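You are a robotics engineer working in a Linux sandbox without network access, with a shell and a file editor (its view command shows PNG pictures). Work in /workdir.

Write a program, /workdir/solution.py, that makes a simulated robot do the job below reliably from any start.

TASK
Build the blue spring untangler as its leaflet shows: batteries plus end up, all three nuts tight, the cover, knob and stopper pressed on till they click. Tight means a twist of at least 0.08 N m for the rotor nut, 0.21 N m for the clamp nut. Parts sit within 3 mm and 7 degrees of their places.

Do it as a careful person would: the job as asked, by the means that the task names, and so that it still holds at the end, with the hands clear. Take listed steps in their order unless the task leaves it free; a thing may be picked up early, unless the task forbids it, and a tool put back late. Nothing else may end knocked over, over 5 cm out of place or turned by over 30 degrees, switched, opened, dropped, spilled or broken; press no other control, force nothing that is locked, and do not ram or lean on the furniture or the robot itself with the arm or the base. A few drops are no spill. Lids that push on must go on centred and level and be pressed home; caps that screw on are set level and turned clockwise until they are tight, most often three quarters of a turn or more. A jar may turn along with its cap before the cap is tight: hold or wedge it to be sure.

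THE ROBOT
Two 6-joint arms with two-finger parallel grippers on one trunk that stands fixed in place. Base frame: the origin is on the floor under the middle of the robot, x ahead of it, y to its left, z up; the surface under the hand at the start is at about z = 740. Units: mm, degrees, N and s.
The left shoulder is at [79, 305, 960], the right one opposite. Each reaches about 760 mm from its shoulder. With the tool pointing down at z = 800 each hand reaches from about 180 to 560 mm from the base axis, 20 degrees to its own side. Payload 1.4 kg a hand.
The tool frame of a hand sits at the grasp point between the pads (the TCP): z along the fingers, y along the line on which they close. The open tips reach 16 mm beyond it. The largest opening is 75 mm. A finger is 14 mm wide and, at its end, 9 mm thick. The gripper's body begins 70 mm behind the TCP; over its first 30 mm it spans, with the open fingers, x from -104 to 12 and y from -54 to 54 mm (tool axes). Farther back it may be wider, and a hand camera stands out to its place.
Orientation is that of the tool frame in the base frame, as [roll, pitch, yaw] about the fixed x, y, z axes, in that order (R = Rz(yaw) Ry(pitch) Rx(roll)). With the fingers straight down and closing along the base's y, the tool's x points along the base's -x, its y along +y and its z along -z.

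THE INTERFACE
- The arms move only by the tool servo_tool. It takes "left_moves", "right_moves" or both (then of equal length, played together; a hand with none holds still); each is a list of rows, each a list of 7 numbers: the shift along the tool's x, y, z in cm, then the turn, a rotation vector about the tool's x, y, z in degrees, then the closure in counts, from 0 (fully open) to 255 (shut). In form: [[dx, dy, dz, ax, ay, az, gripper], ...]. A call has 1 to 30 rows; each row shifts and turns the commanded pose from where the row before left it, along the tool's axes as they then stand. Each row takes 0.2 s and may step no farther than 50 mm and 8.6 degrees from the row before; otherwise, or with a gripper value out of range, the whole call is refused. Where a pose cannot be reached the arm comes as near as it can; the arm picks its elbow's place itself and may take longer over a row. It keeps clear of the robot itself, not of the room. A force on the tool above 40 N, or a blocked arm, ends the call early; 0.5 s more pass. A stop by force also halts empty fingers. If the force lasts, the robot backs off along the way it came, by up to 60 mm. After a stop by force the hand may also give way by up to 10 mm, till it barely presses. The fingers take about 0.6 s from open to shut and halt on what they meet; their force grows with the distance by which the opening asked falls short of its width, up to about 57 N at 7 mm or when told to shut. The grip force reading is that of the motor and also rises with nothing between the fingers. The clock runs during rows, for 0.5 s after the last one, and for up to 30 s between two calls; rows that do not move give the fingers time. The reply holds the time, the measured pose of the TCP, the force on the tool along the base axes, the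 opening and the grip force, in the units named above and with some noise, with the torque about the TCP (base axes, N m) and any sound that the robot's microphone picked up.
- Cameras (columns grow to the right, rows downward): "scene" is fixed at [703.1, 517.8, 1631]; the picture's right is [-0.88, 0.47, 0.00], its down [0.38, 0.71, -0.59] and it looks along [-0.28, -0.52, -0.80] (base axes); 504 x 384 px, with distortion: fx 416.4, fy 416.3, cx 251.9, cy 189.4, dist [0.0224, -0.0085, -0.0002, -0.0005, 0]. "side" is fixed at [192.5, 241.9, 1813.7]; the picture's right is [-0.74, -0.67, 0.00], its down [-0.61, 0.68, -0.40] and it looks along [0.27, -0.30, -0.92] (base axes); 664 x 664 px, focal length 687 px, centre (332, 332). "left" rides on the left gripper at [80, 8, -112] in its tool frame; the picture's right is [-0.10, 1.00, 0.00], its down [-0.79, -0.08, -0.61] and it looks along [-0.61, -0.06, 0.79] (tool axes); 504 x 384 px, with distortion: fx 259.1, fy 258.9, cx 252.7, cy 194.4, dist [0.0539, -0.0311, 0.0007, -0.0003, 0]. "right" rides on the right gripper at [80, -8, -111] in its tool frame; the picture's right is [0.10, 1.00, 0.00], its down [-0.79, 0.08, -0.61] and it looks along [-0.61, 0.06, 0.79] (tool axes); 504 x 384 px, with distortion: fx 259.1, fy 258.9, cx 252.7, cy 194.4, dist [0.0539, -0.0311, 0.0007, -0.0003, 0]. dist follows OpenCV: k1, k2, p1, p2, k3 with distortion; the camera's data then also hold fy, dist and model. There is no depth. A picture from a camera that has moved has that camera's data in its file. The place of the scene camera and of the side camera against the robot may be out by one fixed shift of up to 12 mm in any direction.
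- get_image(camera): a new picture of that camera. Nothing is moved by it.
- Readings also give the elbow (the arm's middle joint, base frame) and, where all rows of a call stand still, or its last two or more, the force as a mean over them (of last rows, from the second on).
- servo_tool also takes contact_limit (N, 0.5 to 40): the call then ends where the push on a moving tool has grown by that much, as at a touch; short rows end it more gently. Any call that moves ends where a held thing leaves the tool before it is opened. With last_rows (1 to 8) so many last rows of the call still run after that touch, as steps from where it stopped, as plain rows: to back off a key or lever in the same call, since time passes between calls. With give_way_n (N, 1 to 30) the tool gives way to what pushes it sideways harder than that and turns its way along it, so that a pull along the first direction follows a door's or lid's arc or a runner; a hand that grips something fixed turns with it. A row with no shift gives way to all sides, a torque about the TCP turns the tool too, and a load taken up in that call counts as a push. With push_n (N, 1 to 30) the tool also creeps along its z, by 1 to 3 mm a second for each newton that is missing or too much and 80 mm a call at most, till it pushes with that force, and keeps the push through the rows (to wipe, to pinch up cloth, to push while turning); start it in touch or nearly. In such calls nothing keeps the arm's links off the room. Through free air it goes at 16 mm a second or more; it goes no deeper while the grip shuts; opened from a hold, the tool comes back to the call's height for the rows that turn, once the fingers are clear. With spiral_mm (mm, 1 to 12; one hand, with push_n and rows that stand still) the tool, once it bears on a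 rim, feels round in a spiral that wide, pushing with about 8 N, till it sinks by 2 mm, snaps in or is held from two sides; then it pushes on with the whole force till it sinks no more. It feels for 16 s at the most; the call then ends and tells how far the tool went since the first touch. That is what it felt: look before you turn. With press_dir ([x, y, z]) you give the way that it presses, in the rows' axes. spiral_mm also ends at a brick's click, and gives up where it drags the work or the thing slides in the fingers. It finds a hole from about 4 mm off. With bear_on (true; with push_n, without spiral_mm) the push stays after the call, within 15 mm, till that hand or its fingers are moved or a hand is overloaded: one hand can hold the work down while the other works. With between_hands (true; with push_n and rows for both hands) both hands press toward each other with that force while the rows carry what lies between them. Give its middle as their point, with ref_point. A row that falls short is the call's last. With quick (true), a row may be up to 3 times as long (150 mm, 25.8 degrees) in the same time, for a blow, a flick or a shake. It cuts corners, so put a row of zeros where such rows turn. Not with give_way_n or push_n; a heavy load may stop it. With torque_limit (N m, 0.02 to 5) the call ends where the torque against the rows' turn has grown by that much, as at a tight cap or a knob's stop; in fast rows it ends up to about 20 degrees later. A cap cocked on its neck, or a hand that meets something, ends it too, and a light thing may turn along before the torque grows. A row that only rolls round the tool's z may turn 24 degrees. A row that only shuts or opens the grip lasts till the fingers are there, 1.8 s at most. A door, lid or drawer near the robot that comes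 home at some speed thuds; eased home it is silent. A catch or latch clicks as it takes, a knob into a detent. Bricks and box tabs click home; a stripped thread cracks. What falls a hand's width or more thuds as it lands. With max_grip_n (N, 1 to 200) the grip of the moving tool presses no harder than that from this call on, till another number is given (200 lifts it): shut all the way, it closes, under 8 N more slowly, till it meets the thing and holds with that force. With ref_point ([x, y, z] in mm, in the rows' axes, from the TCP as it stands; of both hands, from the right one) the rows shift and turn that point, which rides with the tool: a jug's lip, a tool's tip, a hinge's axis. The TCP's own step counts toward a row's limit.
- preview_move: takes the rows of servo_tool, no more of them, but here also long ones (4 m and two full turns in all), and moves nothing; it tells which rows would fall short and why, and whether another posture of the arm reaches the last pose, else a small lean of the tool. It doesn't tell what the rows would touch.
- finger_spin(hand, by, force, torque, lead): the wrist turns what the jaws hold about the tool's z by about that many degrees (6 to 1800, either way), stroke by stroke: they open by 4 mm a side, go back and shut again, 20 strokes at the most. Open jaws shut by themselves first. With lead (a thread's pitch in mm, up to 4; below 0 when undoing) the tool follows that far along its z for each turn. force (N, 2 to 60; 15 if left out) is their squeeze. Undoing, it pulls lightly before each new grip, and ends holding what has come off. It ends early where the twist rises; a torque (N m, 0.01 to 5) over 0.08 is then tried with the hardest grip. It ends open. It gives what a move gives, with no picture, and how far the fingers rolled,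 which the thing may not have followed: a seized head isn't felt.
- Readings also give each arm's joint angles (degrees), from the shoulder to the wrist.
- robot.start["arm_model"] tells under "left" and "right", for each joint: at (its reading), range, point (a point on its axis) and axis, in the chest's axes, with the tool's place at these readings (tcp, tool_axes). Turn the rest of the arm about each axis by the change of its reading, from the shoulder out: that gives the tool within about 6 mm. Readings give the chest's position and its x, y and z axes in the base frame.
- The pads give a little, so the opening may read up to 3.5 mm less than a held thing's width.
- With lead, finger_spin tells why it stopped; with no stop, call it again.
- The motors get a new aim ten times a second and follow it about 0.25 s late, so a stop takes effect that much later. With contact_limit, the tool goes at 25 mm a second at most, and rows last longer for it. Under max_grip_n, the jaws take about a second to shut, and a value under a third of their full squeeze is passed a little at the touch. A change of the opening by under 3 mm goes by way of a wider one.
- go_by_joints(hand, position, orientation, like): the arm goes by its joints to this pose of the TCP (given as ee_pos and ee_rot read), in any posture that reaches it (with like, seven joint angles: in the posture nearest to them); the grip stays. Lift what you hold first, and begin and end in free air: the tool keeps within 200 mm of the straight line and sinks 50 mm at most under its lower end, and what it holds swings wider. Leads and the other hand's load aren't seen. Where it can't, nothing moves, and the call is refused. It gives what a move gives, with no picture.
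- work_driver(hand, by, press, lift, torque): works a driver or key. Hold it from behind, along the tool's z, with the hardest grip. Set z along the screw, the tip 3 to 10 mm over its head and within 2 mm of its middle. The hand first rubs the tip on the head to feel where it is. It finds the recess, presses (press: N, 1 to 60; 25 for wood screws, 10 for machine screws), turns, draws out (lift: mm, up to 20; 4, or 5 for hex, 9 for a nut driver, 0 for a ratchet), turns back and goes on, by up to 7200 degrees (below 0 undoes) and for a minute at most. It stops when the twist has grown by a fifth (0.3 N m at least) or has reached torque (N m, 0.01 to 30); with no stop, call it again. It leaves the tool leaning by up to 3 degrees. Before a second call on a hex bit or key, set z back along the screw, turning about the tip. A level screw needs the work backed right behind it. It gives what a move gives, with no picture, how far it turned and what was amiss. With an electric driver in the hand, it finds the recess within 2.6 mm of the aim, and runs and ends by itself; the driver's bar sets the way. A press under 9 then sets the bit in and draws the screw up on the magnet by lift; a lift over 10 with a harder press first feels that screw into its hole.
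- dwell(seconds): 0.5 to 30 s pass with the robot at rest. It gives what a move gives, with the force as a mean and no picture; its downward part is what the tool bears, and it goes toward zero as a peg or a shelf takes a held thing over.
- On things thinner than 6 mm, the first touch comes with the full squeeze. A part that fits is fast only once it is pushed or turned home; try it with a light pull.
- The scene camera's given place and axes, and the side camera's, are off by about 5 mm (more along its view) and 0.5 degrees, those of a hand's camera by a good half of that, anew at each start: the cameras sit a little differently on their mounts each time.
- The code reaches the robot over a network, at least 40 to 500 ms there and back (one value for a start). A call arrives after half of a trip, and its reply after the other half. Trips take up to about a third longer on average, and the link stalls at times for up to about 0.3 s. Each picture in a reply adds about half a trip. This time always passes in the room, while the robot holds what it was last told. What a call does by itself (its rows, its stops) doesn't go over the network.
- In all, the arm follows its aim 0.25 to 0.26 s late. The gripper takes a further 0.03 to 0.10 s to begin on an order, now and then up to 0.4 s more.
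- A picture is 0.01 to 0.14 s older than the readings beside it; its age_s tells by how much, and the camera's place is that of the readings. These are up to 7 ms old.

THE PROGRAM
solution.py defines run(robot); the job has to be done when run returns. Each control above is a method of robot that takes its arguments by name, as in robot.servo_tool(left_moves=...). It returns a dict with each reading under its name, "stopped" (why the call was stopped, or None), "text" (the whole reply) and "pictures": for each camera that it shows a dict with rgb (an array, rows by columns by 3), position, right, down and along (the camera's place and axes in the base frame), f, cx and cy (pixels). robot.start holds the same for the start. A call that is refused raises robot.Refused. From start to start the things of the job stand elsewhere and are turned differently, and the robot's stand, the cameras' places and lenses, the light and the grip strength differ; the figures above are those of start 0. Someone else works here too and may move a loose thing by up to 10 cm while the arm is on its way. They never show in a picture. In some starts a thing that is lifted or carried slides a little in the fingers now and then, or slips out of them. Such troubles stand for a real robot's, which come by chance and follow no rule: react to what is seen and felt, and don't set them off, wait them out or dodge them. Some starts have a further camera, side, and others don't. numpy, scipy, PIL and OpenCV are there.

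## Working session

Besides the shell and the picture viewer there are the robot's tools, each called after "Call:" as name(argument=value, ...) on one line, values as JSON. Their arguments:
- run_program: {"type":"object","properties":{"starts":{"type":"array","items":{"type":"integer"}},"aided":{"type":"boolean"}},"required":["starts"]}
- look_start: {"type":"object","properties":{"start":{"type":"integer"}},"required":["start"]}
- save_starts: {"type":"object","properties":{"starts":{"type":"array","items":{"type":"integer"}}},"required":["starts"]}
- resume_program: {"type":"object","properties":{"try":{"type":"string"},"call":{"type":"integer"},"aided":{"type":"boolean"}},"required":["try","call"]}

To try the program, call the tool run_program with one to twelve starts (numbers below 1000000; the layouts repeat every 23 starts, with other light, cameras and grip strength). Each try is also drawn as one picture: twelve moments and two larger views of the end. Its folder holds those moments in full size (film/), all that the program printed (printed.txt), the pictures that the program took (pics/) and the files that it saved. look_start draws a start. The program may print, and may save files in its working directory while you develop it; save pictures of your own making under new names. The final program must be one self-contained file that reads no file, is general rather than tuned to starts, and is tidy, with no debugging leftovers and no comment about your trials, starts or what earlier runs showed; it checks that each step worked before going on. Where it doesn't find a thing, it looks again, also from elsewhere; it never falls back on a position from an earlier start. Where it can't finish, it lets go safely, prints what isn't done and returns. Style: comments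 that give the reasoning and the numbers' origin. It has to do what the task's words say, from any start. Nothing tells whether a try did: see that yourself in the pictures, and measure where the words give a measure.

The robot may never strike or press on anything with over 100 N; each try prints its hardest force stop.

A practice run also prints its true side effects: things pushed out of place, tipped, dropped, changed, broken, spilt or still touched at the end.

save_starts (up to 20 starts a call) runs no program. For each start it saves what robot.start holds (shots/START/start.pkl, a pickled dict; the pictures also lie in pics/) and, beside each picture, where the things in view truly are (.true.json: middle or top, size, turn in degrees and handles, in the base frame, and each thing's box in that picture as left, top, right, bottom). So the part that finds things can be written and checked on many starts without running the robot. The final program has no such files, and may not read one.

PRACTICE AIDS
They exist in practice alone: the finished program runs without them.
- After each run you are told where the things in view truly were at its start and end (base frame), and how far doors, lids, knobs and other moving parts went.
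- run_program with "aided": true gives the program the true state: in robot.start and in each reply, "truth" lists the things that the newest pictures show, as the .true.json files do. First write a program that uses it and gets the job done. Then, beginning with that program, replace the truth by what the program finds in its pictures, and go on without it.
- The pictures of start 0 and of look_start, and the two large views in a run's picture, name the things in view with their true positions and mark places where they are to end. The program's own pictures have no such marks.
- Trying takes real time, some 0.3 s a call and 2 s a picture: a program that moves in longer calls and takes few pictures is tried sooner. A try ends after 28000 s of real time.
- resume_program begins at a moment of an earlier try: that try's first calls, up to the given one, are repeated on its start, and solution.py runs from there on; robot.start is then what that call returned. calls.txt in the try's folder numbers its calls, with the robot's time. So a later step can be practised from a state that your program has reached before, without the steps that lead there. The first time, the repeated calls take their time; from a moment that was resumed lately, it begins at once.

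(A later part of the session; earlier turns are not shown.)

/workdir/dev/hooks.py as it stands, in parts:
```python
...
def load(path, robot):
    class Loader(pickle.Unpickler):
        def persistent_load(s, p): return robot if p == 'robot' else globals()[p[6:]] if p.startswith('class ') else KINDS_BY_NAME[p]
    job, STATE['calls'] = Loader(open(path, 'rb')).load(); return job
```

Call:
run_program(starts=[138,140,142,146,147,148,149,153,155,157,160], aided=true)

```text
start 138: the program ran to its end; ended at 3285 s after 1208 calls; force stops 0; side effects: none; picture: runs/021_start138/film.png
truly, at the start (base frame, mm): battery cell middle [569.0, 79.0, 765.0], turned -48.0 degrees; beater peg middle [530.0, -442.0, 756.0], turned 145.0 degrees; battery cell middle [513.0, 144.0, 765.0], turned 168.0 degrees; beater peg middle [587.0, -424.0, 756.0], turned 83.0 degrees; spacer ring middle [508.0, 216.0, 745.0], turned 103.0 degrees; beater rotor middle [367.0, 182.0, 748.0], turned 138.0 degrees; untangler drum middle [467.0, -480.0, 770.0], turned 150.0 degrees; outlet chute middle [296.0, -284.0, 754.0], turned -169.0 degrees; spring cup middle [431.0, 55.0, 759.0], turned 11.0 degrees; drum plate middle [555.0, -278.0, 744.0], turned -2.0 degrees; feed hopper middle [530.0, -334.0, 761.0], turned -129.0 degrees; battery cover middle [675.0, 185.0, 754.0], turned -142.0 degrees; speed knob middle [331.0, 103.0, 749.0], turned 79.0 degrees; rotor nut middle [723.0, -454.0, 749.0], turned -96.0 degrees; clamp nut middle [363.0, -127.0, 748.0], turned 13.0 degrees; clamp nut middle [275.0, -137.0, 748.0], turned 101.0 degrees
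truly, at the end (base frame, mm): battery cell middle [556.0, -44.0, 775.0], turned -70.0 degrees; beater peg middle [534.0, -162.0, 831.0], turned -163.0 degrees; battery cell middle [523.0, -44.0, 775.0], turned 168.0 degrees; beater peg middle [534.0, -130.0, 831.0], turned 175.0 degrees; spacer ring middle [535.0, -145.0, 801.0], turned 78.0 degrees; beater rotor middle [534.0, -146.0, 814.0], turned 89.0 degrees; untangler drum middle [533.0, -146.0, 826.0], turned -94.0 degrees; outlet chute middle [484.0, -145.0, 810.0], turned -90.0 degrees; spring cup middle [444.0, -146.0, 769.0], turned -91.0 degrees; drum plate middle [534.0, -146.0, 860.0], turned -90.0 degrees; feed hopper middle [534.0, -146.0, 878.0], turned -96.0 degrees; battery cover middle [540.0, -44.0, 790.0], turned -91.0 degrees; speed knob middle [454.0, -51.0, 777.0], turned 84.0 degrees; rotor nut middle [534.0, -146.0, 824.0], turned -91.0 degrees; clamp nut middle [535.0, -101.0, 873.0], turned -11.0 degrees; clamp nut middle [534.0, -191.0, 873.0], turned -104.0 degrees
Setback: the peg is not to be made out in the hand
Setback: the right arm stays 17 mm from where it is sent
Setback: the right arm stays 33 mm from where it is sent
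The untangler is built.
cpu 419 1208 324 MB 342

start 140: the program ran to its end; ended at 2913 s after 1127 calls; force stops 0; side effects: none; picture: runs/021_start140/film.png
truly, at the start (base frame, mm): battery cell middle [561.0, 133.0, 765.0], turned -85.0 degrees; beater peg middle [571.0, -413.0, 756.0], turned 75.0 degrees; battery cell middle [313.0, 110.0, 765.0], turned -9.0 degrees; beater peg middle [293.0, -452.0, 756.0], turned 176.0 degrees; spacer ring middle [368.0, -124.0, 745.0], turned -18.0 degrees; beater rotor middle [621.0, 231.0, 748.0], turned -85.0 degrees; untangler drum middle [709.0, -426.0, 770.0], turned -72.0 degrees; outlet chute middle [421.0, 51.0, 754.0], turned -68.0 degrees; spring cup middle [423.0, 153.0, 759.0], turned 35.0 degrees; drum plate middle [571.0, -289.0, 744.0], turned 89.0 degrees; feed hopper middle [326.0, -206.0, 761.0], turned 90.0 degrees; battery cover middle [562.0, 39.0, 754.0], turned -85.0 degrees; speed knob middle [302.0, -3.0, 749.0], turned -138.0 degrees; rotor nut middle [432.0, -458.0, 749.0], turned -135.0 degrees; clamp nut middle [365.0, 73.0, 748.0], turned -91.0 degrees; clamp nut middle [375.0, -5.0, 748.0], turned -35.0 degrees
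truly, at the end (base frame, mm): battery cell middle [556.0, -43.0, 775.0], turned -121.0 degrees; beater peg middle [535.0, -130.0, 831.0], turned 176.0 degrees; battery cell middle [524.0, -44.0, 775.0], turned -90.0 degrees; beater peg middle [535.0, -162.0, 831.0], turned 11.0 degrees; spacer ring middle [534.0, -145.0, 801.0], turned -108.0 degrees; beater rotor middle [534.0, -146.0, 814.0], turned -90.0 degrees; untangler drum middle [533.0, -146.0, 826.0], turned -90.0 degrees; outlet chute middle [484.0, -145.0, 810.0], turned -90.0 degrees; spring cup middle [445.0, -146.0, 769.0], turned 90.0 degrees; drum plate middle [535.0, -145.0, 860.0], turned 90.0 degrees; feed hopper middle [535.0, -145.0, 878.0], turned 14.0 degrees; battery cover middle [540.0, -43.0, 790.0], turned -91.0 degrees; speed knob middle [454.0, -51.0, 777.0], turned -127.0 degrees; rotor nut middle [535.0, -145.0, 824.0], turned -23.0 degrees; clamp nut middle [535.0, -190.0, 873.0], turned -152.0 degrees; clamp nut middle [535.0, -100.0, 873.0], turned -39.0 degrees
Setback: the spacer is not to be made out in the hand
Setback: the right arm stays 16 mm from where it is sent
Setback: the right arm stays 27 mm from where it is sent
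Setback: the right arm stays 14 mm from where it is sent
The untangler is built.
cpu 417 1127 323 MB 326

start 142: the program ran to its end; ended at 2906 s after 1067 calls; force stops 0; side effects: none; picture: runs/021_start142/film.png
truly, at the start (base frame, mm): battery cell middle [442.0, 278.0, 765.0], turned 30.0 degrees; beater peg middle [634.0, -251.0, 756.0], turned 61.0 degrees; battery cell middle [569.0, 259.0, 765.0], turned 178.0 degrees; beater peg middle [602.0, -128.0, 765.0], turned 125.0 degrees; spacer ring middle [687.0, 367.0, 745.0], turned -161.0 degrees; beater rotor middle [343.0, 339.0, 748.0], turned -66.0 degrees; untangler drum middle [548.0, -226.0, 770.0], turned 60.0 degrees; outlet chute middle [292.0, -145.0, 754.0], turned -170.0 degrees; spring cup middle [569.0, 421.0, 759.0], turned -164.0 degrees; drum plate middle [566.0, -128.0, 744.0], turned 13.0 degrees; feed hopper middle [377.0, -266.0, 761.0], turned -91.0 degrees; battery cover middle [336.0, 52.0, 754.0], turned -177.0 degrees; speed knob middle [366.0, 203.0, 749.0], turned 169.0 degrees; rotor nut middle [355.0, 142.0, 749.0], turned 177.0 degrees; clamp nut middle [585.0, 350.0, 748.0], turned -103.0 degrees; clamp nut middle [301.0, -78.0, 748.0], turned -129.0 degrees
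truly, at the end (base frame, mm): battery cell middle [523.0, 157.0, 775.0], turned 11.0 degrees; beater peg middle [534.0, 39.0, 831.0], turned 45.0 degrees; battery cell middle [556.0, 157.0, 775.0], turned 131.0 degrees; beater peg middle [534.0, 71.0, 831.0], turned 136.0 degrees; spacer ring middle [534.0, 55.0, 801.0], turned -164.0 degrees; beater rotor middle [534.0, 55.0, 814.0], turned -90.0 degrees; untangler drum middle [534.0, 55.0, 826.0], turned -90.0 degrees; outlet chute middle [484.0, 55.0, 810.0], turned -90.0 degrees; spring cup middle [444.0, 55.0, 769.0], turned -90.0 degrees; drum plate middle [534.0, 55.0, 860.0], turned 90.0 degrees; feed hopper middle [534.0, 55.0, 878.0], turned 9.0 degrees; battery cover middle [540.0, 157.0, 790.0], turned -91.0 degrees; speed knob middle [454.0, 149.0, 777.0], turned -111.0 degrees; rotor nut middle [535.0, 55.0, 824.0], turned 157.0 degrees; clamp nut middle [535.0, 100.0, 873.0], turned -166.0 degrees; clamp nut middle [534.0, 10.0, 873.0], turned -156.0 degrees
The untangler is built.
cpu 398 1067 289 MB 325

start 146: the program ran to its end; ended at 2975 s after 1126 calls; force stops 0; side effects: none; picture: runs/021_start146/film.png
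truly, at the start (base frame, mm): battery cell middle [520.0, 176.0, 765.0], turned -67.0 degrees; beater peg middle [339.0, -342.0, 756.0], turned -53.0 degrees; battery cell middle [591.0, 128.0, 765.0], turned 170.0 degrees; beater peg middle [559.0, -246.0, 756.0], turned -94.0 degrees; spacer ring middle [415.0, 247.0, 745.0], turned 156.0 degrees; beater rotor middle [469.0, 309.0, 748.0], turned 75.0 degrees; untangler drum middle [545.0, -323.0, 770.0], turned -49.0 degrees; outlet chute middle [330.0, -29.0, 754.0], turned 53.0 degrees; spring cup middle [357.0, 259.0, 759.0], turned -82.0 degrees; drum plate middle [559.0, -164.0, 744.0], turned 2.0 degrees; feed hopper middle [468.0, -407.0, 761.0], turned -105.0 degrees; battery cover middle [602.0, 216.0, 754.0], turned -158.0 degrees; speed knob middle [674.0, 257.0, 749.0], turned 172.0 degrees; rotor nut middle [613.0, -91.0, 749.0], turned 61.0 degrees; clamp nut middle [296.0, -126.0, 748.0], turned 124.0 degrees; clamp nut middle [367.0, 143.0, 748.0], turned 15.0 degrees
truly, at the end (base frame, mm): battery cell middle [556.0, 56.0, 775.0], turned -107.0 degrees; beater peg middle [533.0, -62.0, 831.0], turned -150.0 degrees; battery cell middle [523.0, 56.0, 775.0], turned 164.0 degrees; beater peg middle [534.0, -31.0, 831.0], turned -22.0 degrees; spacer ring middle [534.0, -46.0, 801.0], turned 110.0 degrees; beater rotor middle [533.0, -46.0, 814.0], turned 90.0 degrees; untangler drum middle [531.0, -46.0, 826.0], turned -90.0 degrees; outlet chute middle [484.0, -46.0, 810.0], turned -90.0 degrees; spring cup middle [444.0, -46.0, 769.0], turned -90.0 degrees; drum plate middle [534.0, -46.0, 860.0], turned 89.0 degrees; feed hopper middle [534.0, -47.0, 878.0], turned -64.0 degrees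; battery cover middle [540.0, 56.0, 790.0], turned -90.0 degrees; speed knob middle [453.0, 49.0, 777.0], turned -179.0 degrees; rotor nut middle [534.0, -46.0, 824.0], turned -3.0 degrees; clamp nut middle [533.0, -91.0, 873.0], turned 39.0 degrees; clamp nut middle [534.0, -1.0, 873.0], turned -63.0 degrees
Setback: the left arm was stopped: stopped in row 9 (left hand): the held thing left the tool; the commanded pose is now the measured one
the battery has slipped from the fingers
Setback: the left arm was stopped: stopped in row 12 (left hand): the held thing left the tool; the commanded pose is now the measured one
the spacer has slipped from the fingers
The untangler is built.
cpu 411 1126 298 MB 289

start 147: the program ran to its end; ended at 3520 s after 1102 calls; force stops 0; side effects: none; picture: runs/021_start147/film.png
truly, at the start (base frame, mm): battery cell middle [328.0, 108.0, 765.0], turned 101.0 degrees; beater peg middle [323.0, 211.0, 756.0], turned 89.0 degrees; battery cell middle [452.0, 330.0, 765.0], turned 87.0 degrees; beater peg middle [544.0, -48.0, 756.0], turned 158.0 degrees; spacer ring middle [379.0, 227.0, 745.0], turned 109.0 degrees; beater rotor middle [667.0, 399.0, 748.0], turned -108.0 degrees; untangler drum middle [658.0, -175.0, 770.0], turned 109.0 degrees; outlet chute middle [414.0, -179.0, 763.0], turned -86.0 degrees; spring cup middle [381.0, 329.0, 759.0], turned -114.0 degrees; drum plate middle [629.0, -278.0, 744.0], turned -174.0 degrees; feed hopper middle [548.0, -116.0, 761.0], turned -98.0 degrees; battery cover middle [552.0, 406.0, 754.0], turned -170.0 degrees; speed knob middle [533.0, 241.0, 749.0], turned -131.0 degrees; rotor nut middle [372.0, 119.0, 749.0], turned -168.0 degrees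; clamp nut middle [366.0, 20.0, 748.0], turned 75.0 degrees; clamp nut middle [390.0, -232.0, 748.0], turned -7.0 degrees
truly, at the end (base frame, mm): battery cell middle [556.0, 157.0, 775.0], turned 168.0 degrees; beater peg middle [534.0, 40.0, 831.0], turned -57.0 degrees; battery cell middle [523.0, 157.0, 775.0], turned 52.0 degrees; beater peg middle [534.0, 71.0, 831.0], turned 128.0 degrees; spacer ring middle [535.0, 56.0, 801.0], turned 44.0 degrees; beater rotor middle [534.0, 55.0, 814.0], turned 90.0 degrees; untangler drum middle [531.0, 54.0, 826.0], turned -90.0 degrees; outlet chute middle [484.0, 55.0, 810.0], turned -90.0 degrees; spring cup middle [444.0, 54.0, 769.0], turned -90.0 degrees; drum plate middle [534.0, 55.0, 860.0], turned -90.0 degrees; feed hopper middle [534.0, 54.0, 878.0], turned -95.0 degrees; battery cover middle [540.0, 157.0, 790.0], turned -91.0 degrees; speed knob middle [454.0, 149.0, 777.0], turned -60.0 degrees; rotor nut middle [535.0, 55.0, 824.0], turned -180.0 degrees; clamp nut middle [535.0, 100.0, 873.0], turned 42.0 degrees; clamp nut middle [534.0, 10.0, 873.0], turned -71.0 degrees
Setback: no grip on the clamp nut
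The untangler is built.
cpu 476 1102 309 MB 363

start 148: the program ran to its end; ended at 3076 s after 1104 calls; force stops 0; side effects: none; picture: runs/021_start148/film.png
truly, at the start (base frame, mm): battery cell middle [558.0, 131.0, 765.0], turned -36.0 degrees; beater peg middle [614.0, -436.0, 756.0], turned -112.0 degrees; battery cell middle [593.0, 191.0, 765.0], turned -99.0 degrees; beater peg middle [464.0, -180.0, 756.0], turned 78.0 degrees; spacer ring middle [311.0, 218.0, 745.0], turned -64.0 degrees; beater rotor middle [412.0, 188.0, 748.0], turned -146.0 degrees; untangler drum middle [646.0, -326.0, 770.0], turned 51.0 degrees; outlet chute middle [458.0, -398.0, 754.0], turned -82.0 degrees; spring cup middle [403.0, 111.0, 759.0], turned -5.0 degrees; drum plate middle [570.0, -239.0, 744.0], turned 0.0 degrees; feed hopper middle [504.0, -205.0, 758.0], turned 62.0 degrees; battery cover middle [345.0, -31.0, 754.0], turned 32.0 degrees; speed knob middle [494.0, 176.0, 749.0], turned -125.0 degrees; rotor nut middle [354.0, -121.0, 749.0], turned -109.0 degrees; clamp nut middle [291.0, -217.0, 748.0], turned -137.0 degrees; clamp nut middle [350.0, 43.0, 748.0], turned -16.0 degrees
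truly, at the end (base frame, mm): battery cell middle [556.0, 7.0, 775.0], turned -65.0 degrees; beater peg middle [535.0, -111.0, 831.0], turned -116.0 degrees; battery cell middle [523.0, 7.0, 775.0], turned -110.0 degrees; beater peg middle [535.0, -79.0, 831.0], turned 135.0 degrees; spacer ring middle [535.0, -96.0, 801.0], turned -120.0 degrees; beater rotor middle [535.0, -95.0, 814.0], turned -90.0 degrees; untangler drum middle [534.0, -95.0, 826.0], turned -91.0 degrees; outlet chute middle [485.0, -95.0, 810.0], turned -90.0 degrees; spring cup middle [445.0, -95.0, 769.0], turned -91.0 degrees; drum plate middle [535.0, -95.0, 860.0], turned 89.0 degrees; feed hopper middle [534.0, -95.0, 878.0], turned 18.0 degrees; battery cover middle [540.0, 7.0, 790.0], turned 89.0 degrees; speed knob middle [454.0, -1.0, 777.0], turned 173.0 degrees; rotor nut middle [535.0, -95.0, 824.0], turned 111.0 degrees; clamp nut middle [535.0, -50.0, 873.0], turned 171.0 degrees; clamp nut middle [535.0, -140.0, 873.0], turned -75.0 degrees
The untangler is built.
cpu 427 1104 295 MB 310

start 149: the program ran to its end; ended at 2952 s after 1133 calls; force stops 0; side effects: none; picture: runs/021_start149/film.png
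truly, at the start (base frame, mm): battery cell middle [584.0, 49.0, 765.0], turned -170.0 degrees; beater peg middle [626.0, -206.0, 756.0], turned -43.0 degrees; battery cell middle [531.0, 88.0, 765.0], turned 66.0 degrees; beater peg middle [503.0, -306.0, 756.0], turned -34.0 degrees; spacer ring middle [457.0, 215.0, 745.0], turned -32.0 degrees; beater rotor middle [525.0, 183.0, 748.0], turned 145.0 degrees; untangler drum middle [584.0, -386.0, 770.0], turned 106.0 degrees; outlet chute middle [407.0, -446.0, 754.0], turned -9.0 degrees; spring cup middle [418.0, 71.0, 759.0], turned 102.0 degrees; drum plate middle [578.0, -289.0, 744.0], turned 2.0 degrees; feed hopper middle [371.0, -294.0, 770.0], turned 116.0 degrees; battery cover middle [355.0, -124.0, 754.0], turned -15.0 degrees; speed knob middle [726.0, 212.0, 749.0], turned 10.0 degrees; rotor nut middle [515.0, -488.0, 749.0], turned -80.0 degrees; clamp nut middle [306.0, 25.0, 748.0], turned -24.0 degrees; clamp nut middle [297.0, -267.0, 748.0], turned 166.0 degrees
truly, at the end (base frame, mm): battery cell middle [554.0, -41.0, 775.0], turned 153.0 degrees; beater peg middle [533.0, -128.0, 831.0], turned 14.0 degrees; battery cell middle [522.0, -42.0, 775.0], turned 70.0 degrees; beater peg middle [534.0, -161.0, 831.0], turned 54.0 degrees; spacer ring middle [533.0, -144.0, 801.0], turned -78.0 degrees; beater rotor middle [534.0, -144.0, 814.0], turned 90.0 degrees; untangler drum middle [533.0, -145.0, 826.0], turned -91.0 degrees; outlet chute middle [484.0, -145.0, 810.0], turned -90.0 degrees; spring cup middle [445.0, -145.0, 769.0], turned 90.0 degrees; drum plate middle [534.0, -144.0, 860.0], turned -89.0 degrees; feed hopper middle [533.0, -144.0, 878.0], turned -149.0 degrees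; battery cover middle [538.0, -42.0, 790.0], turned 91.0 degrees; speed knob middle [452.0, -51.0, 777.0], turned -28.0 degrees; rotor nut middle [534.0, -144.0, 824.0], turned 40.0 degrees; clamp nut middle [534.0, -99.0, 873.0], turned -57.0 degrees; clamp nut middle [534.0, -189.0, 873.0], turned -159.0 degrees
Setback: the cup is not where it was
Setback: the plate is not where it was
Setback: the fingers did not close right on the clamp nut
The untangler is built.
cpu 413 1133 315 MB 301

start 153: the program ran to its end; ended at 3070 s after 1049 calls; force stops 0; side effects: none; picture: runs/021_start153/film.png
truly, at the start (base frame, mm): battery cell middle [294.0, 123.0, 765.0], turned 54.0 degrees; beater peg middle [447.0, -281.0, 756.0], turned 46.0 degrees; battery cell middle [456.0, 385.0, 765.0], turned -141.0 degrees; beater peg middle [552.0, -133.0, 756.0], turned -115.0 degrees; spacer ring middle [410.0, 341.0, 745.0], turned 9.0 degrees; beater rotor middle [349.0, 326.0, 748.0], turned -179.0 degrees; untangler drum middle [565.0, -207.0, 770.0], turned 131.0 degrees; outlet chute middle [312.0, -176.0, 754.0], turned 24.0 degrees; spring cup middle [485.0, 324.0, 759.0], turned -3.0 degrees; drum plate middle [575.0, -71.0, 744.0], turned -3.0 degrees; feed hopper middle [517.0, -117.0, 757.0], turned 52.0 degrees; battery cover middle [604.0, 354.0, 754.0], turned -96.0 degrees; speed knob middle [291.0, 246.0, 749.0], turned 174.0 degrees; rotor nut middle [361.0, 63.0, 749.0], turned 147.0 degrees; clamp nut middle [313.0, 194.0, 748.0], turned 82.0 degrees; clamp nut middle [320.0, 0.0, 748.0], turned 94.0 degrees
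truly, at the end (base frame, mm): battery cell middle [557.0, 157.0, 775.0], turned -147.0 degrees; beater peg middle [535.0, 39.0, 831.0], turned 86.0 degrees; beater peg middle [535.0, 71.0, 831.0], turned -69.0 degrees; beater rotor middle [535.0, 55.0, 814.0], turned 90.0 degrees; untangler drum middle [533.0, 55.0, 826.0], turned -91.0 degrees; outlet chute middle [485.0, 55.0, 810.0], turned -90.0 degrees; spring cup middle [445.0, 55.0, 769.0], turned -90.0 degrees; drum plate middle [535.0, 55.0, 860.0], turned 90.0 degrees; feed hopper middle [534.0, 55.0, 878.0], turned 91.0 degrees; battery cover middle [540.0, 157.0, 790.0], turned -90.0 degrees; speed knob middle [454.0, 149.0, 777.0], turned 129.0 degrees; rotor nut middle [535.0, 55.0, 824.0], turned -143.0 degrees; clamp nut middle [535.0, 10.0, 873.0], turned 28.0 degrees; clamp nut middle [535.0, 100.0, 873.0], turned 76.0 degrees; hopper stopper middle [534.0, 55.0, 906.0], turned -76.0 degrees; thumb nut middle [355.0, -500.0, 748.0], turned -90.0 degrees
The untangler is built.
cpu 386 1049 290 MB 257

start 155: the program ran to its end; ended at 3558 s after 1343 calls; force stops 0; side effects: none; picture: runs/021_start155/film.png
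truly, at the start (base frame, mm): battery cell middle [432.0, 275.0, 765.0], turned 5.0 degrees; beater peg middle [442.0, -263.0, 765.0], turned -80.0 degrees; battery cell middle [597.0, 187.0, 765.0], turned 8.0 degrees; beater peg middle [362.0, -195.0, 756.0], turned -76.0 degrees; spacer ring middle [420.0, 57.0, 745.0], turned -57.0 degrees; beater rotor middle [745.0, 256.0, 748.0], turned 120.0 degrees; untangler drum middle [548.0, -411.0, 770.0], turned 179.0 degrees; outlet chute middle [645.0, -425.0, 754.0], turned -178.0 degrees; spring cup middle [375.0, 198.0, 759.0], turned 165.0 degrees; drum plate middle [605.0, -232.0, 744.0], turned 12.0 degrees; feed hopper middle [330.0, -322.0, 761.0], turned 151.0 degrees; battery cover middle [567.0, 81.0, 754.0], turned -99.0 degrees; speed knob middle [367.0, 101.0, 749.0], turned -102.0 degrees; rotor nut middle [411.0, -397.0, 749.0], turned 15.0 degrees; clamp nut middle [429.0, -130.0, 748.0], turned 89.0 degrees; clamp nut middle [488.0, 86.0, 748.0], turned -40.0 degrees
truly, at the end (base frame, mm): battery cell middle [573.0, 6.0, 775.0], turned 37.0 degrees; battery cell middle [606.0, 6.0, 775.0], turned -42.0 degrees; beater peg middle [584.0, -112.0, 831.0], turned -56.0 degrees; spacer ring middle [583.0, -96.0, 801.0], turned -99.0 degrees; beater rotor middle [583.0, -96.0, 814.0], turned 89.0 degrees; untangler drum middle [580.0, -96.0, 826.0], turned -91.0 degrees; outlet chute middle [533.0, -96.0, 810.0], turned -90.0 degrees; spring cup middle [494.0, -96.0, 769.0], turned 89.0 degrees; drum plate middle [584.0, -96.0, 861.0], turned 89.0 degrees; feed hopper middle [584.0, -95.0, 878.0], turned -88.0 degrees; battery cover middle [590.0, 6.0, 790.0], turned -91.0 degrees; speed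 knob middle [504.0, -1.0, 777.0], turned -92.0 degrees; clamp nut middle [584.0, -51.0, 873.0], turned -58.0 degrees; clamp nut middle [583.0, -141.0, 874.0], turned 120.0 degrees; hopper stopper middle [584.0, -95.0, 906.0], turned 168.0 degrees; thumb nut middle [405.0, -650.0, 748.0], turned -90.0 degrees
Setback: the clamp nut does not run down
Setback: the clamp nut does not get tight
The untangler is built.
cpu 375 1343 308 MB 309

start 157: the program ran to its end; ended at 2797 s after 1119 calls; force stops 0; side effects: none; picture: runs/021_start157/film.png
truly, at the start (base frame, mm): battery cell middle [519.0, 159.0, 765.0], turned -132.0 degrees; beater peg middle [622.0, -231.0, 756.0], turned 27.0 degrees; battery cell middle [664.0, 259.0, 765.0], turned 117.0 degrees; beater peg middle [415.0, -345.0, 756.0], turned -44.0 degrees; spacer ring middle [386.0, 300.0, 745.0], turned 115.0 degrees; beater rotor middle [493.0, 262.0, 748.0], turned -83.0 degrees; untangler drum middle [547.0, -274.0, 770.0], turned -177.0 degrees; outlet chute middle [446.0, -413.0, 754.0], turned -150.0 degrees; spring cup middle [316.0, 206.0, 759.0], turned 76.0 degrees; drum plate middle [588.0, -181.0, 744.0], turned -6.0 degrees; feed hopper middle [671.0, -297.0, 761.0], turned 21.0 degrees; battery cover middle [601.0, 205.0, 754.0], turned -91.0 degrees; speed knob middle [580.0, 316.0, 749.0], turned 49.0 degrees; rotor nut middle [455.0, -334.0, 749.0], turned 4.0 degrees; clamp nut middle [323.0, 32.0, 748.0], turned 40.0 degrees; clamp nut middle [354.0, -57.0, 748.0], turned 157.0 degrees
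truly, at the end (base frame, mm): battery cell middle [523.0, 57.0, 775.0], turned -174.0 degrees; beater peg middle [535.0, -30.0, 831.0], turned 104.0 degrees; battery cell middle [556.0, 57.0, 775.0], turned 72.0 degrees; beater peg middle [535.0, -61.0, 831.0], turned -107.0 degrees; beater rotor middle [535.0, -46.0, 814.0], turned -90.0 degrees; untangler drum middle [533.0, -46.0, 826.0], turned -90.0 degrees; outlet chute middle [484.0, -45.0, 810.0], turned -90.0 degrees; spring cup middle [445.0, -46.0, 769.0], turned 90.0 degrees; drum plate middle [535.0, -45.0, 860.0], turned 89.0 degrees; feed hopper middle [535.0, -45.0, 878.0], turned 61.0 degrees; battery cover middle [540.0, 57.0, 790.0], turned -91.0 degrees; speed knob middle [454.0, 49.0, 777.0], turned 18.0 degrees; rotor nut middle [535.0, -45.0, 824.0], turned 5.0 degrees; clamp nut middle [534.0, -90.0, 873.0], turned 33.0 degrees; clamp nut middle [535.0, 0.0, 873.0], turned 68.0 degrees; hopper stopper middle [535.0, -45.0, 906.0], turned 112.0 degrees
Setback: the battery is not where it was
Setback: the left arm was stopped: stopped in row 9 (left hand): the held thing left the tool; the commanded pose is now the measured one
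the battery has slipped from the fingers
Setback: the right arm was stopped: stopped in row 19 (right hand): the held thing left the tool; the commanded pose is now the measured one
the plate has slipped from the fingers
The untangler is built.
cpu 408 1119 306 MB 291

start 160: the program ran to its end; ended at 337 s after 97 calls; force stops 0; side effects: none; picture: runs/021_start160/film.png
truly, at the start (base frame, mm): battery cell middle [468.0, 313.0, 765.0], turned -137.0 degrees; beater peg middle [507.0, -293.0, 756.0], turned -21.0 degrees; battery cell middle [586.0, 133.0, 765.0], turned -77.0 degrees; beater peg middle [324.0, -213.0, 756.0], turned 96.0 degrees; spacer ring middle [330.0, 229.0, 745.0], turned -83.0 degrees; beater rotor middle [684.0, 318.0, 748.0], turned 102.0 degrees; untangler drum middle [548.0, -379.0, 770.0], turned 160.0 degrees; outlet chute middle [371.0, -348.0, 754.0], turned -108.0 degrees; spring cup middle [494.0, 148.0, 759.0], turned 17.0 degrees; drum plate middle [558.0, -197.0, 744.0], turned -6.0 degrees; feed hopper middle [534.0, -191.0, 770.0], turned -153.0 degrees; battery cover middle [393.0, 157.0, 754.0], turned 18.0 degrees; speed knob middle [328.0, 139.0, 749.0], turned 138.0 degrees; rotor nut middle [359.0, -47.0, 749.0], turned -93.0 degrees; clamp nut middle [373.0, -105.0, 748.0], turned -10.0 degrees; clamp nut middle [267.0, -38.0, 748.0], turned 57.0 degrees
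truly, at the end (base frame, mm): battery cell middle [468.0, 313.0, 765.0], turned -137.0 degrees; beater peg middle [507.0, -293.0, 756.0], turned -21.0 degrees; battery cell middle [586.0, 133.0, 765.0], turned -77.0 degrees; beater peg middle [324.0, -213.0, 756.0], turned 96.0 degrees; spacer ring middle [330.0, 229.0, 745.0], turned -83.0 degrees; beater rotor middle [684.0, 318.0, 748.0], turned 102.0 degrees; untangler drum middle [548.0, -379.0, 770.0], turned 160.0 degrees; outlet chute middle [371.0, -348.0, 754.0], turned -108.0 degrees; spring cup middle [494.0, 148.0, 759.0], turned 17.0 degrees; drum plate middle [558.0, -197.0, 744.0], turned -6.0 degrees; feed hopper middle [534.0, -191.0, 770.0], turned -153.0 degrees; battery cover middle [393.0, 157.0, 754.0], turned 18.0 degrees; speed knob middle [328.0, 139.0, 749.0], turned 138.0 degrees; rotor nut middle [359.0, -47.0, 749.0], turned -93.0 degrees; clamp nut middle [373.0, -105.0, 748.0], turned -10.0 degrees; clamp nut middle [267.0, -38.0, 748.0], turned 57.0 degrees
Giving up: not to be found: plate
Not done: battery, battery, speed knob, battery cover, spacer, rotor, rotor nut, peg, peg, cup, drum, chute, plate, clamp nut, clamp nut, hopper, stopper
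cpu 145 97 42 MB 485
```

```bash
cd /workdir; cat p1.out; cat lg.sh; for r in runs/021*; do echo $r; awk '/STEP 10 /,/STEP 11 /' $r/log.txt | grep -E "part (ok|BAD)|prove drum" | sed 's/dx.*->//' | sed -n '1,2p;$p' | cut -c1-200; done; python3 -c "
import json,glob
for f in glob.glob('shots/0/pics/*side*.true.json')+glob.glob('shots/0/*side*.true.json'): 
    d=json.load(open(f)); print(f); print([t for t in (d if isinstance(d,list) else d['things']) if 'drum' in t['name']])"
```

```text
0 [ 535.4 -145.5] 37s spacer: L 1 -7/10>-50/10 | R 8 50/20>90/20; rotor: L 2 -2/10>-70/10 | R 3 60/20>80/20
1 [548.  -88.9] 78s clear peg L 1 -40/10>-25/10; pull [-37.4   6.6   0. ] R 5 90/35>90/35; battery cover: L 2 -9/30>40/30 | R 8 40/52>0/52; rotor: L 3 -17/25>-30/25 | R 14 10/20>70/20; chute: R 1 -94/25>30/25 | L 4 -60/43>0/43
2 [ 535.4 -145.5] 33s battery cover: L 1 5/30>-20/30 | L 8 -20/52>0/52; rotor: L 3 -35/30>-60/30 | R 3 60/20>80/20; drum: R 4 -12/49>-70/49 | R 1 30/20>70/20
3 [502.5 -14.5] 43s pull [-32.9 -19.    0. ] L 4 -90/20>-90/20; battery cover: L 9 -128/-15>60/-15 | L 8 60/52>-0/52; rotor: L 2 -55/10>-40/10 | R 5 50/20>70/20
4 [535.4  54.5] 50s rotor: L 5 34/15>-10/15 | L 16 -20/70>0/70; cup: L 1 16/20>90/20 | L 1 0/30>0/30; drum: R 1 -90/5>120/5 | L 2 -60/30>-60/30
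5 [585.4  54.5] 80s battery cover: L 8 -75/43>-30/43 skew9 | L 8 -30/52>0/52; rotor: L 6 -59/25>10/25 | L 16 -20/70>0/70; peg: plate R 4 -24/40>66/40 | R 14 57/40>-18/40 skew28 | L 1 -18/10>-48/10 | L 8 -48/48>100/-35 | L 7 40/40>-30/40
6 [535.4  54.5] 182s battery cover: L 0 -32/10>0/10 | L 8 0/52>0/52; rotor: L 9 -2/46>-90/46 | L 16 -0/70>-0/70; drum: L 5 -51/52>-50/52 | L 2 90/30>-70/30
7 [535.4  54.5] 329s rotor: L 5 -16/15>-10/15 | L 16 -0/70>-0/70; drum: R 2 -7/35>10/35 | R 4 -70/40>70/40; chute: L 1 -74/10>90/10 | L 4 0/43>0/43
8 [535.4 -45.5] 197s spacer: L 13 -104/40>-0/40; rotor: L 6 -25/25>10/25 | R 16 20/70>-0/70
9 [535.4  54.5] 156s battery cover: L 1 -80/10>-20/10 | L 8 -20/52>0/52; rotor: L 7 12/35>-10/35 | L 17 -40/70>0/70; drum: R 3 -1/40>20/40 | R 4 -70/40>70/40
10 [535.4 -95.5] 51s rotor: L 2 -6/10>10/10 | R 4 40/20>80/20; drum: R 2 -19/35>80/35 | R 1 -50/25>70/25; hopper: R 15 -28/8>-90/-60
11 [ 535.4 -145.5] 24s rotor: L 2 15/10>-80/10 | R 3 40/20>80/20; chute: R 3 -9/35>10/35 | R 4 100/43>0/43
12 [535.4 254.5] 45s battery cover: L 11 38/55>-37/55 skew2 | L 10 -37/52>-0/52; rotor: L 4 38/35>50/35 | L 2 -40/10>-100/10; drum: L 1 -40/25>30/25 | L 1 130/15>-70/15; chute: L 1 46/10>-30/10 | L 4 60/43>0/43
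13 [535.4  54.5] 160s rotor: L 5 -9/15>-10/15 | L 16 -20/70>0/70; cup: L 1 10/25>90/25 | L 1 0/30>0/30
14 [535.4 254.5] 148s early spacer L 9 -66/46>-51/46; rotor: L 6 32/46>-70/46 | L 2 -100/15>-80/15; chute: L 5 -30/51>-105/51 | R 3 75/35>110/-27 | L 4 20/43>0/43; plate: R 7 24/49>-30/49 | L 5 -60/20>60/20
15 [535.4  54.5] 103s battery cover: L 1 -6/25>-20/25 | L 8 -20/52>0/52; rotor: L 5 81/15>-10/15 | L 16 -0/70>-0/70
16 [535.4  54.5] 106s battery cover: L 0 71/10>40/10 | L 8 40/52>-0/52; rotor: L 5 11/15>-10/15 | L 16 0/70>0/70; drum: R 8 38/61>80/61 | L 2 -120/30>-60/30
17 [585.4 -95.5] 39s rotor: L 15 0/52>-10/52 | R 16 20/70>-0/70; chute: R 2 2/30>50/30 | R 4 -40/43>0/43
18 [ 498.  -152.1] 37s clear speed knob R 1 15/10>-30/10; clear rotor nut R 1 29/0>44/0; pull [-37.4  -6.6   0. ] R 4 90/15>90/15; cup: L 0 -59/10>-70/10 | R 2 20/35>0/35
19 [535.4 -45.5] 47s rotor: L 6 -3/25>10/25 | R 16 20/70>0/70; cup: L 0 -14/10>-0/10 | L 1 -0/30>-0/30
20 [535.4  54.5] 51s rotor: L 5 50/15>-10/15 | L 16 0/70>0/70
21 [535.4 -45.5] 46s battery cover: L 0 32/5>40/5 | L 8 40/52>-0/52; rotor: L 6 13/25>10/25 | R 16 20/70>0/70; chute: R 1 41/5>80/5 | L 4 -100/43>0/43; plate: hopper R 1 5/20>50/20 | R 6 -14/30>60/30
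22 [535.4 -45.5] 42s rotor: L 8 -18/43>-10/43 | R 16 20/70>-0/70; chute: R 3 72/35>50/35 | L 4 -40/43>0/43; plate: hopper R 1 17/15>47/15 | R 6 -36/30>60/30
#!/bin/sh
# lg.sh run from to [extra grep -v]
awk -v a=$2 -v b=$3 '$1+0>=a && $1+0<=b && $2 ~ /s$/' runs/$1/log.txt | grep -v "base ok\|fingers ok\|stops so far\|~~~\|key: stopped\|text: stopped\|${4:-zzzz}" | sed -e 's/sd \[[^]]*\]//' -e 's/dx \[[^]]*\]//' -e 's/  */ /g' -e 's/; the commanded pose.*//' | cut -c1-160
runs/021_start138
 721  1923s     prove drum 0.85 [ -70.1 -343.9    2.9] lean 1.0 yaw -119.2 | err [-4.  -8.6  2.7] true tilt 0 yaw -120
 724  1930s     r part ok  sh 0.94 pr 0.89 n 406 d 211  [ -70.  -344.6    1.3] lean 1.1 yaw -118.9 | err [-4.  -9.3  1.1] true tilt 0 yaw -120
 756  1995s     r part ok  sh 0.95 pr 0.90 n 317 d 222  [ 0.4 -0.3 56.5] lean 0.7 yaw -4.0 | err [ 2.4 -0.3  0.3] true tilt 0 yaw -4
runs/021_start140
 677  1724s     prove drum 0.80 [ 178.2 -282.1   -2.7] lean 0.6 yaw 17.6 | err [ 1.4 -4.2 -2.9] true tilt 0 yaw 18
 680  1742s      r part ok  sh 0.95 pr 0.91 n 176 d 238  [ 178.8 -282.7    0.1] lean 0.6 yaw 17.8 | err [ 2.1 -4.8 -0.1] true tilt 0 yaw 18
 728  1851s     r part ok  sh 0.87 pr 0.82 n 331 d 222  [-0.2 -1.6 56.6] lean 0.4 yaw -0.2 | err [ 0.7 -3.4  0.4] true tilt 0 yaw 0
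runs/021_start142
 552  1528s     prove drum 0.91 [  10.6 -282.3   -1. ] lean 0.7 yaw 149.2 | err [-1.6 -3.5 -1.2] true tilt 0 yaw 150
 555  1539s      r part ok  sh 0.95 pr 0.88 n 409 d 221  [  10.  -280.8    0. ] lean 0.6 yaw 150.2 | err [-2.  -2.2 -0.2] true tilt 0 yaw 150
 612  1676s     l part ok  sh 0.91 pr 0.88 n 336 d 210  [ 1.9 -0.1 56.1] lean 0.7 yaw -0.1 | err [ 4.5 -1.6 -0.1] true tilt 0 yaw 0
runs/021_start146
 627  1660s     prove drum 0.89 [  12.1 -278.4   -1.9] lean 0.5 yaw 40.4 | err [ 0.  -1.3 -2.1] true tilt 0 yaw 41
 631  1675s     r part ok  sh 0.95 pr 0.88 n 446 d 201  [   9.7 -279.    -0.2] lean 0.7 yaw 40.4 | err [-2.8 -2.4 -0.4] true tilt 0 yaw 41
 667  1746s     r part ok  sh 0.88 pr 0.79 n 362 d 209  [ 0.4 -0.4 56.3] lean 0.7 yaw 0.3 | err [ 3.1 -1.1  0.1] true tilt 0 yaw 0
runs/021_start147
 608  1914s     prove drum 0.84 [ 120.9 -231.6   -2.7] lean 0.0 yaw -161.5 | err [-3.1 -1.3 -2.9] true tilt 0 yaw -161
 611  1932s      r part ok  sh 0.91 pr 0.88 n 328 d 216  [ 121.6 -232.7   -0.2] lean 0.1 yaw -162.2 | err [-2.4 -2.3 -0.4] true tilt 0 yaw -161
 674  2112s     l part ok  sh 0.92 pr 0.89 n 358 d 205  [-0.5 -0.4 56.2] lean 0.8 yaw 0.4 | err [2.9 1.5 0. ] true tilt 0 yaw 0
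runs/021_start148
 613  1722s     prove drum 0.83 [ 108.3 -229.6   -1. ] lean 0.3 yaw 141.5 | err [-3.1  2.2 -1.2] true tilt 0 yaw 141
 616  1740s      r part ok  sh 0.96 pr 0.89 n 402 d 200  [ 108.2 -231.1    0.1] lean 0.5 yaw 142.6 | err [-3.3  0.7 -0.1] true tilt 0 yaw 141
 677  1897s     r part ok  sh 0.93 pr 0.87 n 359 d 211  [ 1.  -0.1 56.7] lean 0.7 yaw -0.4 | err [ 0.8 -0.5  0.5] true tilt 0 yaw 0
runs/021_start149
 629  1626s     prove drum 0.87 [  46.5 -243.    -1. ] lean 0.2 yaw -163.4 | err [-1.7 -1.8 -1.2] true tilt 0 yaw -164
 633  1638s     r part ok  sh 0.96 pr 0.92 n 417 d 206  [  45.  -244.2   -0.1] lean 0.6 yaw -163.9 | err [-3.1 -2.6 -0.3] true tilt 0 yaw -164
 665  1701s     r part ok  sh 0.87 pr 0.84 n 341 d 206  [ 1.  -0.6 56.3] lean 0.6 yaw -1.4 | err [ 1.5 -1.1  0.1] true tilt 0 yaw -1
runs/021_start153
 555  1596s     prove drum 0.90 [  27.8 -267.3   -1.7] lean 0.4 yaw -136.7 | err [ 0.3 -1.4 -1.9] true tilt 0 yaw -139
 558  1606s     r part ok  sh 0.95 pr 0.91 n 401 d 196  [  26.7 -266.8   -0. ] lean 0.5 yaw -137.9 | err [-0.7 -0.8 -0.2] true tilt 0 yaw -139
 588  1686s     r part ok  sh 0.90 pr 0.86 n 365 d 196  [ 0.9 -0.6 56.3] lean 0.4 yaw -0.9 | err [3.4 2.7 0.1] true tilt 0 yaw -1
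runs/021_start155
 583  1602s     prove drum 0.89 [ -36.9 -321.1   -1.3] lean 0.5 yaw -90.7 | err [-1.3 -5.7 -1.5] true tilt 0 yaw -91
 586  1612s     r part ok  sh 0.94 pr 0.90 n 423 d 198  [ -36.6 -319.7   -0.1] lean 0.5 yaw -90.5 | err [-1.  -4.3 -0.3] true tilt 0 yaw -91
 618  1681s     r part ok  sh 0.85 pr 0.82 n 300 d 198  [-2.1 -0.4 56.5] lean 0.4 yaw -1.1 | err [ 1.2 -1.4  0.3] true tilt 0 yaw 0
runs/021_start157
 611  1543s     prove drum 0.87 [  10.4 -233.6    1. ] lean 0.3 yaw -87.4 | err [-3.  -5.1  0.8] true tilt 0 yaw -87
 614  1551s     r part ok  sh 0.95 pr 0.88 n 420 d 206  [  11.6 -233.9   -0. ] lean 0.4 yaw -87.0 | err [-1.9 -5.4 -0.2] true tilt 0 yaw -87
 642  1606s     r part ok  sh 0.94 pr 0.87 n 347 d 215  [ 0.8 -0.9 56.8] lean 0.6 yaw 0.1 | err [ 2.1 -1.4  0.6] true tilt 0 yaw 0
runs/021_start160
shots/0/pics/000_side.true.json
[{'name': 'untangler drum', 'centre': [467.0, -480.0, 770.0], 'size': [54.0, 58.0, 60.0], 'yaw': 150.0, 'tilt': 0, 'foot_top_z': [740.0, 800.0], 'box': [468, 171, 484, 200]}, {'name': 'drum plate', 'centre': [555.0, -278.0, 744.0], 'size': [112.0, 56.0, 9.0], 'yaw': -2.0, 'tilt': 0, 'foot_top_z': [740.0, 749.0], 'box': [353, 223, 403, 267]}]
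```

View /workdir/runs/021_start155/film.png

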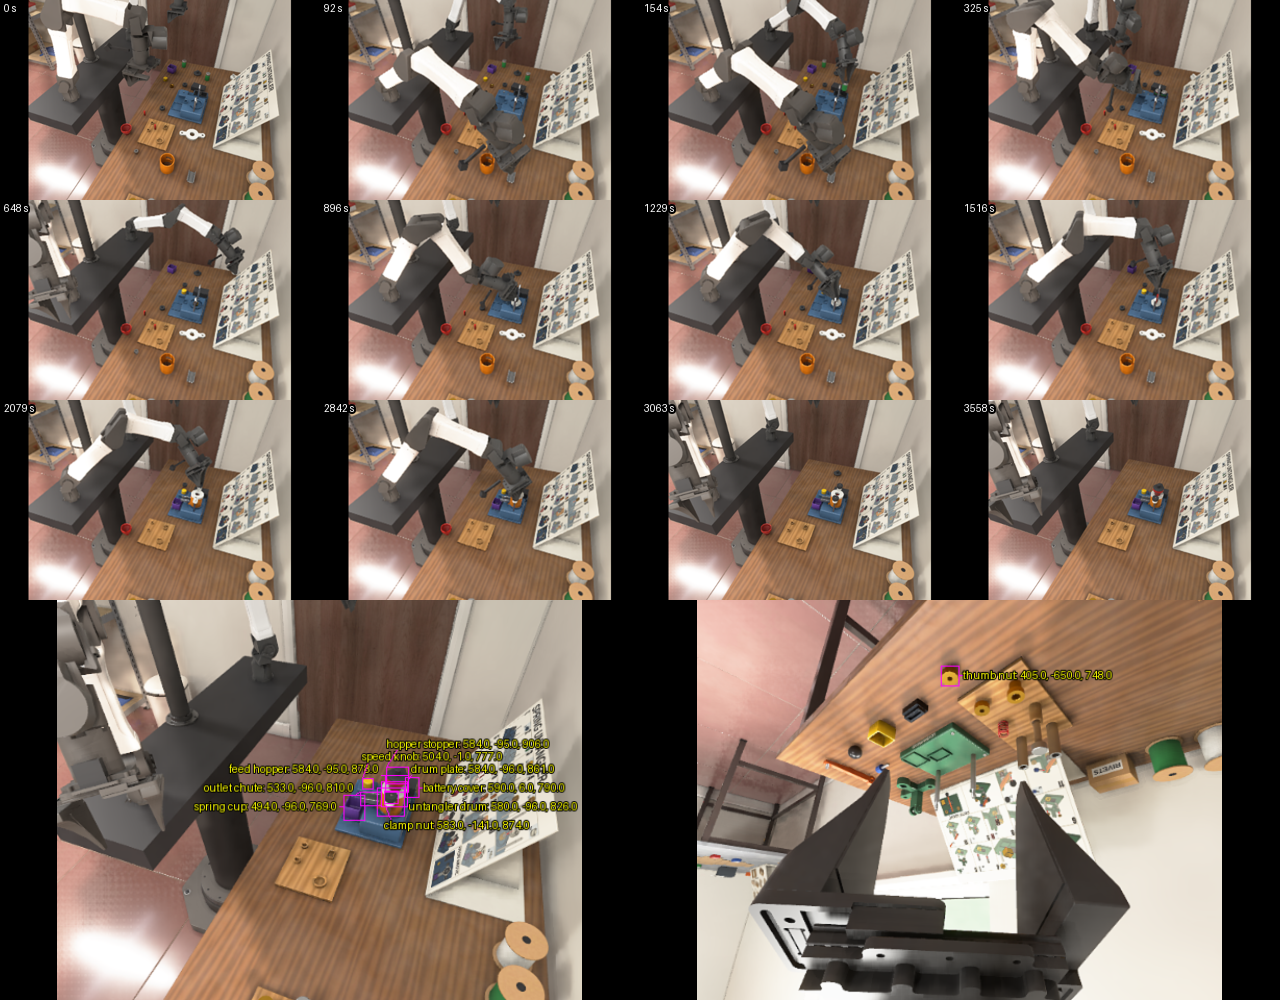

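```bash
cd /workdir && ./lg.sh 021_start142 590 613 "travel\|park\|settle"; echo; ./lg.sh 021_start155 596 619 "travel\|park\|settle"; echo; grep -n "SETBACK\|STEP" runs/021_start155/log.txt | tail -12
```

```text
 590 1631s l part ok sh 0.83 pr 0.77 n 440 d 169 -> [-199.6 -14.6 44.1] lean 0.2 yaw 0.7 | err [ 0.4 -2.4 1.9] true tilt 0 yaw 0
 590 1631s insert drum 
 592 1643s watch 
 593 1648s align 3.0
 594 1648s r part ok sh 0.92 pr 0.88 n 152 d 301 -> [ 1.1 -1.6 137.4] lean 0.9 yaw -0.1 | err [ 3.4 -3.2 0.2] true tilt 1 yaw 0
 595 1648s l part ok sh 0.88 pr 0.83 n 446 d 168 -> [ 2.4 -2. 136.8] lean 0.4 yaw -0.2 | err [ 4.4 -3.1 -0.4] true tilt 1 yaw 0
 597 1652s r part ok sh 0.98 pr 0.95 n 148 d 299 -> [ -1.9 0.3 142.8] lean 0.9 yaw -0.0 | err [ 3.3 -3. 0.6] true tilt 1 yaw 0
 598 1652s l part ok sh 0.87 pr 0.82 n 447 d 168 -> [ -1.1 0.1 142. ] lean 0.9 yaw -0.1 | err [ 4.1 -3.1 -0.2] true tilt 1 yaw 0
 600 1658s align 1.8
 601 1658s r part ok sh 0.97 pr 0.93 n 179 d 304 -> [ -2.2 0.8 114.5] lean 0.5 yaw -0.2 | err [ 3.8 -2.4 0.3] true tilt 1 yaw 0
 602 1658s l part ok sh 0.81 pr 0.76 n 437 d 168 -> [ -1.7 0.3 114. ] lean 0.4 yaw -0.4 | err [ 4.3 -2.9 -0.2] true tilt 1 yaw 0
 603 1663s align 1.5
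 604 1663s r part ok sh 0.86 pr 0.82 n 184 d 314 -> [ 0.5 -0.5 81.4] lean 0.1 yaw -0.1 | err [ 3.2 -2.5 0.2] true tilt 1 yaw 0
 605 1663s l part ok sh 0.88 pr 0.82 n 401 d 168 -> [ 0.6 -0.2 81.2] lean 0.1 yaw -0.4 | err [ 3.4 -2.3 -0. ] true tilt 1 yaw 0
 606 1668s bear [-2.8 2.4 67.4] lean 1.0 yaw 0.2 w 53.2 F [1.9, -1.6, 0.3]
 607 1670s bear [ 0.3 -0.2 56.8] lean 0.4 yaw 0.1 w 53.2 F [-0.2, -0.3, 1.0]
 607 1670s let_go 70.0
 609 1672s grip 70 w 70.0 force 0.0
 610 1676s confirm drum left
 611 1676s r part ok sh 0.94 pr 0.91 n 216 d 324 -> [ 1.3 0.4 56.1] lean 0.6 yaw 0.2 | err [ 4.5 -1.5 -0.1] true tilt 0 yaw 0
 612 1676s l part ok sh 0.91 pr 0.88 n 336 d 210 -> [ 1.9 -0.1 56.1] lean 0.7 yaw -0.1 | err [ 4.5 -1.6 -0.1] true tilt 0 yaw 0
 612 1676s STEP 11 chute cpu 297
 612 1676s do chute
 612 1676s inspect chute

 596 1642s watch 
 597 1645s align 3.0
 598 1645s l part ok sh 0.85 pr 0.81 n 151 d 309 -> [ 3.5 -3.8 122.4] lean 0.8 yaw -0.5 | err [ 3.7 -1.2 1.2] true tilt 1 yaw -1
 599 1645s r part ok sh 0.89 pr 0.86 n 392 d 173 -> [ 1.8 -2.2 120.6] lean 0.5 yaw -0.5 | err [ 2.2 0. -0.6] true tilt 1 yaw -1
 601 1652s align 1.8
 602 1652s l part ok sh 0.78 pr 0.73 n 150 d 306 -> [ 0.7 -0.3 118.2] lean 0.4 yaw -0.1 | err [ 1.9 -1.3 -0. ] true tilt 0 yaw 0
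 603 1652s r part ok sh 0.90 pr 0.87 n 393 d 173 -> [ 0.6 -0. 117.7] lean 0.3 yaw -0.3 | err [ 1.9 -1. -0.5] true tilt 0 yaw 0
 604 1657s align 1.5
 605 1657s l part ok sh 0.85 pr 0.78 n 185 d 314 -> [-0.3 -2.7 82.6] lean 0.1 yaw -0.2 | err [ 1.1 -0.6 0.4] true tilt 0 yaw 0
 606 1657s r part ok sh 0.89 pr 0.86 n 392 d 174 -> [ 0.4 -3.4 82.9] lean 0.2 yaw -0.5 | err [ 1.7 -1.3 0.7] true tilt 0 yaw 0
 610 1666s l part ok sh 0.79 pr 0.73 n 194 d 314 -> [-0.7 0.4 77.2] lean 0.1 yaw -0.0 | err [ 1.8 -1.6 1. ] true tilt 0 yaw 0
 611 1666s r part ok sh 0.87 pr 0.85 n 380 d 174 -> [-0.6 0.2 77. ] lean 0.3 yaw -0.1 | err [ 1.9 -1.7 0.8] true tilt 0 yaw 0
 612 1672s bear [-2.5 -2.8 63.8] lean 1.2 yaw -0.0 w 51.5 F [-2.6, -0.9, -1.9]
 613 1674s bear [-3.2 -0.4 55.8] lean 0.4 yaw 0.0 w 51.5 F [-7.6, -0.8, -0.2]
 613 1674s let_go 70.0
 615 1677s grip 70 w 70.3 force 0.0
 616 1681s confirm drum right
 617 1681s l part ok sh 0.80 pr 0.77 n 214 d 319 -> [-3.3 0.3 56.2] lean 1.5 yaw -3.2 | err [ 0.4 -1.3 -0. ] true tilt 0 yaw 0
 618 1681s r part ok sh 0.85 pr 0.82 n 300 d 198 -> [-2.1 -0.4 56.5] lean 0.4 yaw -1.1 | err [ 1.2 -1.4 0.3] true tilt 0 yaw 0
 618 1681s STEP 11 chute cpu 238
 618 1681s do chute
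 618 1681s inspect chute

661: 477  1326s STEP 7 peg cpu 183
711: 509  1409s STEP 8 peg cpu 198
768: 545  1501s STEP 9 cup cpu 210
819: 579  1584s STEP 10 drum cpu 223
875: 618  1681s STEP 11 chute cpu 238
957: 679  1831s STEP 12 plate cpu 255
1014: 715  1925s STEP 13 clamp nut cpu 270
1155: 826  2316s STEP 14 clamp nut cpu 295
1296: 935  2690s    SETBACK the clamp nut does not run down
1368:1126  3054s    SETBACK the clamp nut does not get tight
1440:1260  3327s STEP 15 hopper cpu 343
1486:1291  3413s STEP 16 stopper cpu 358
```

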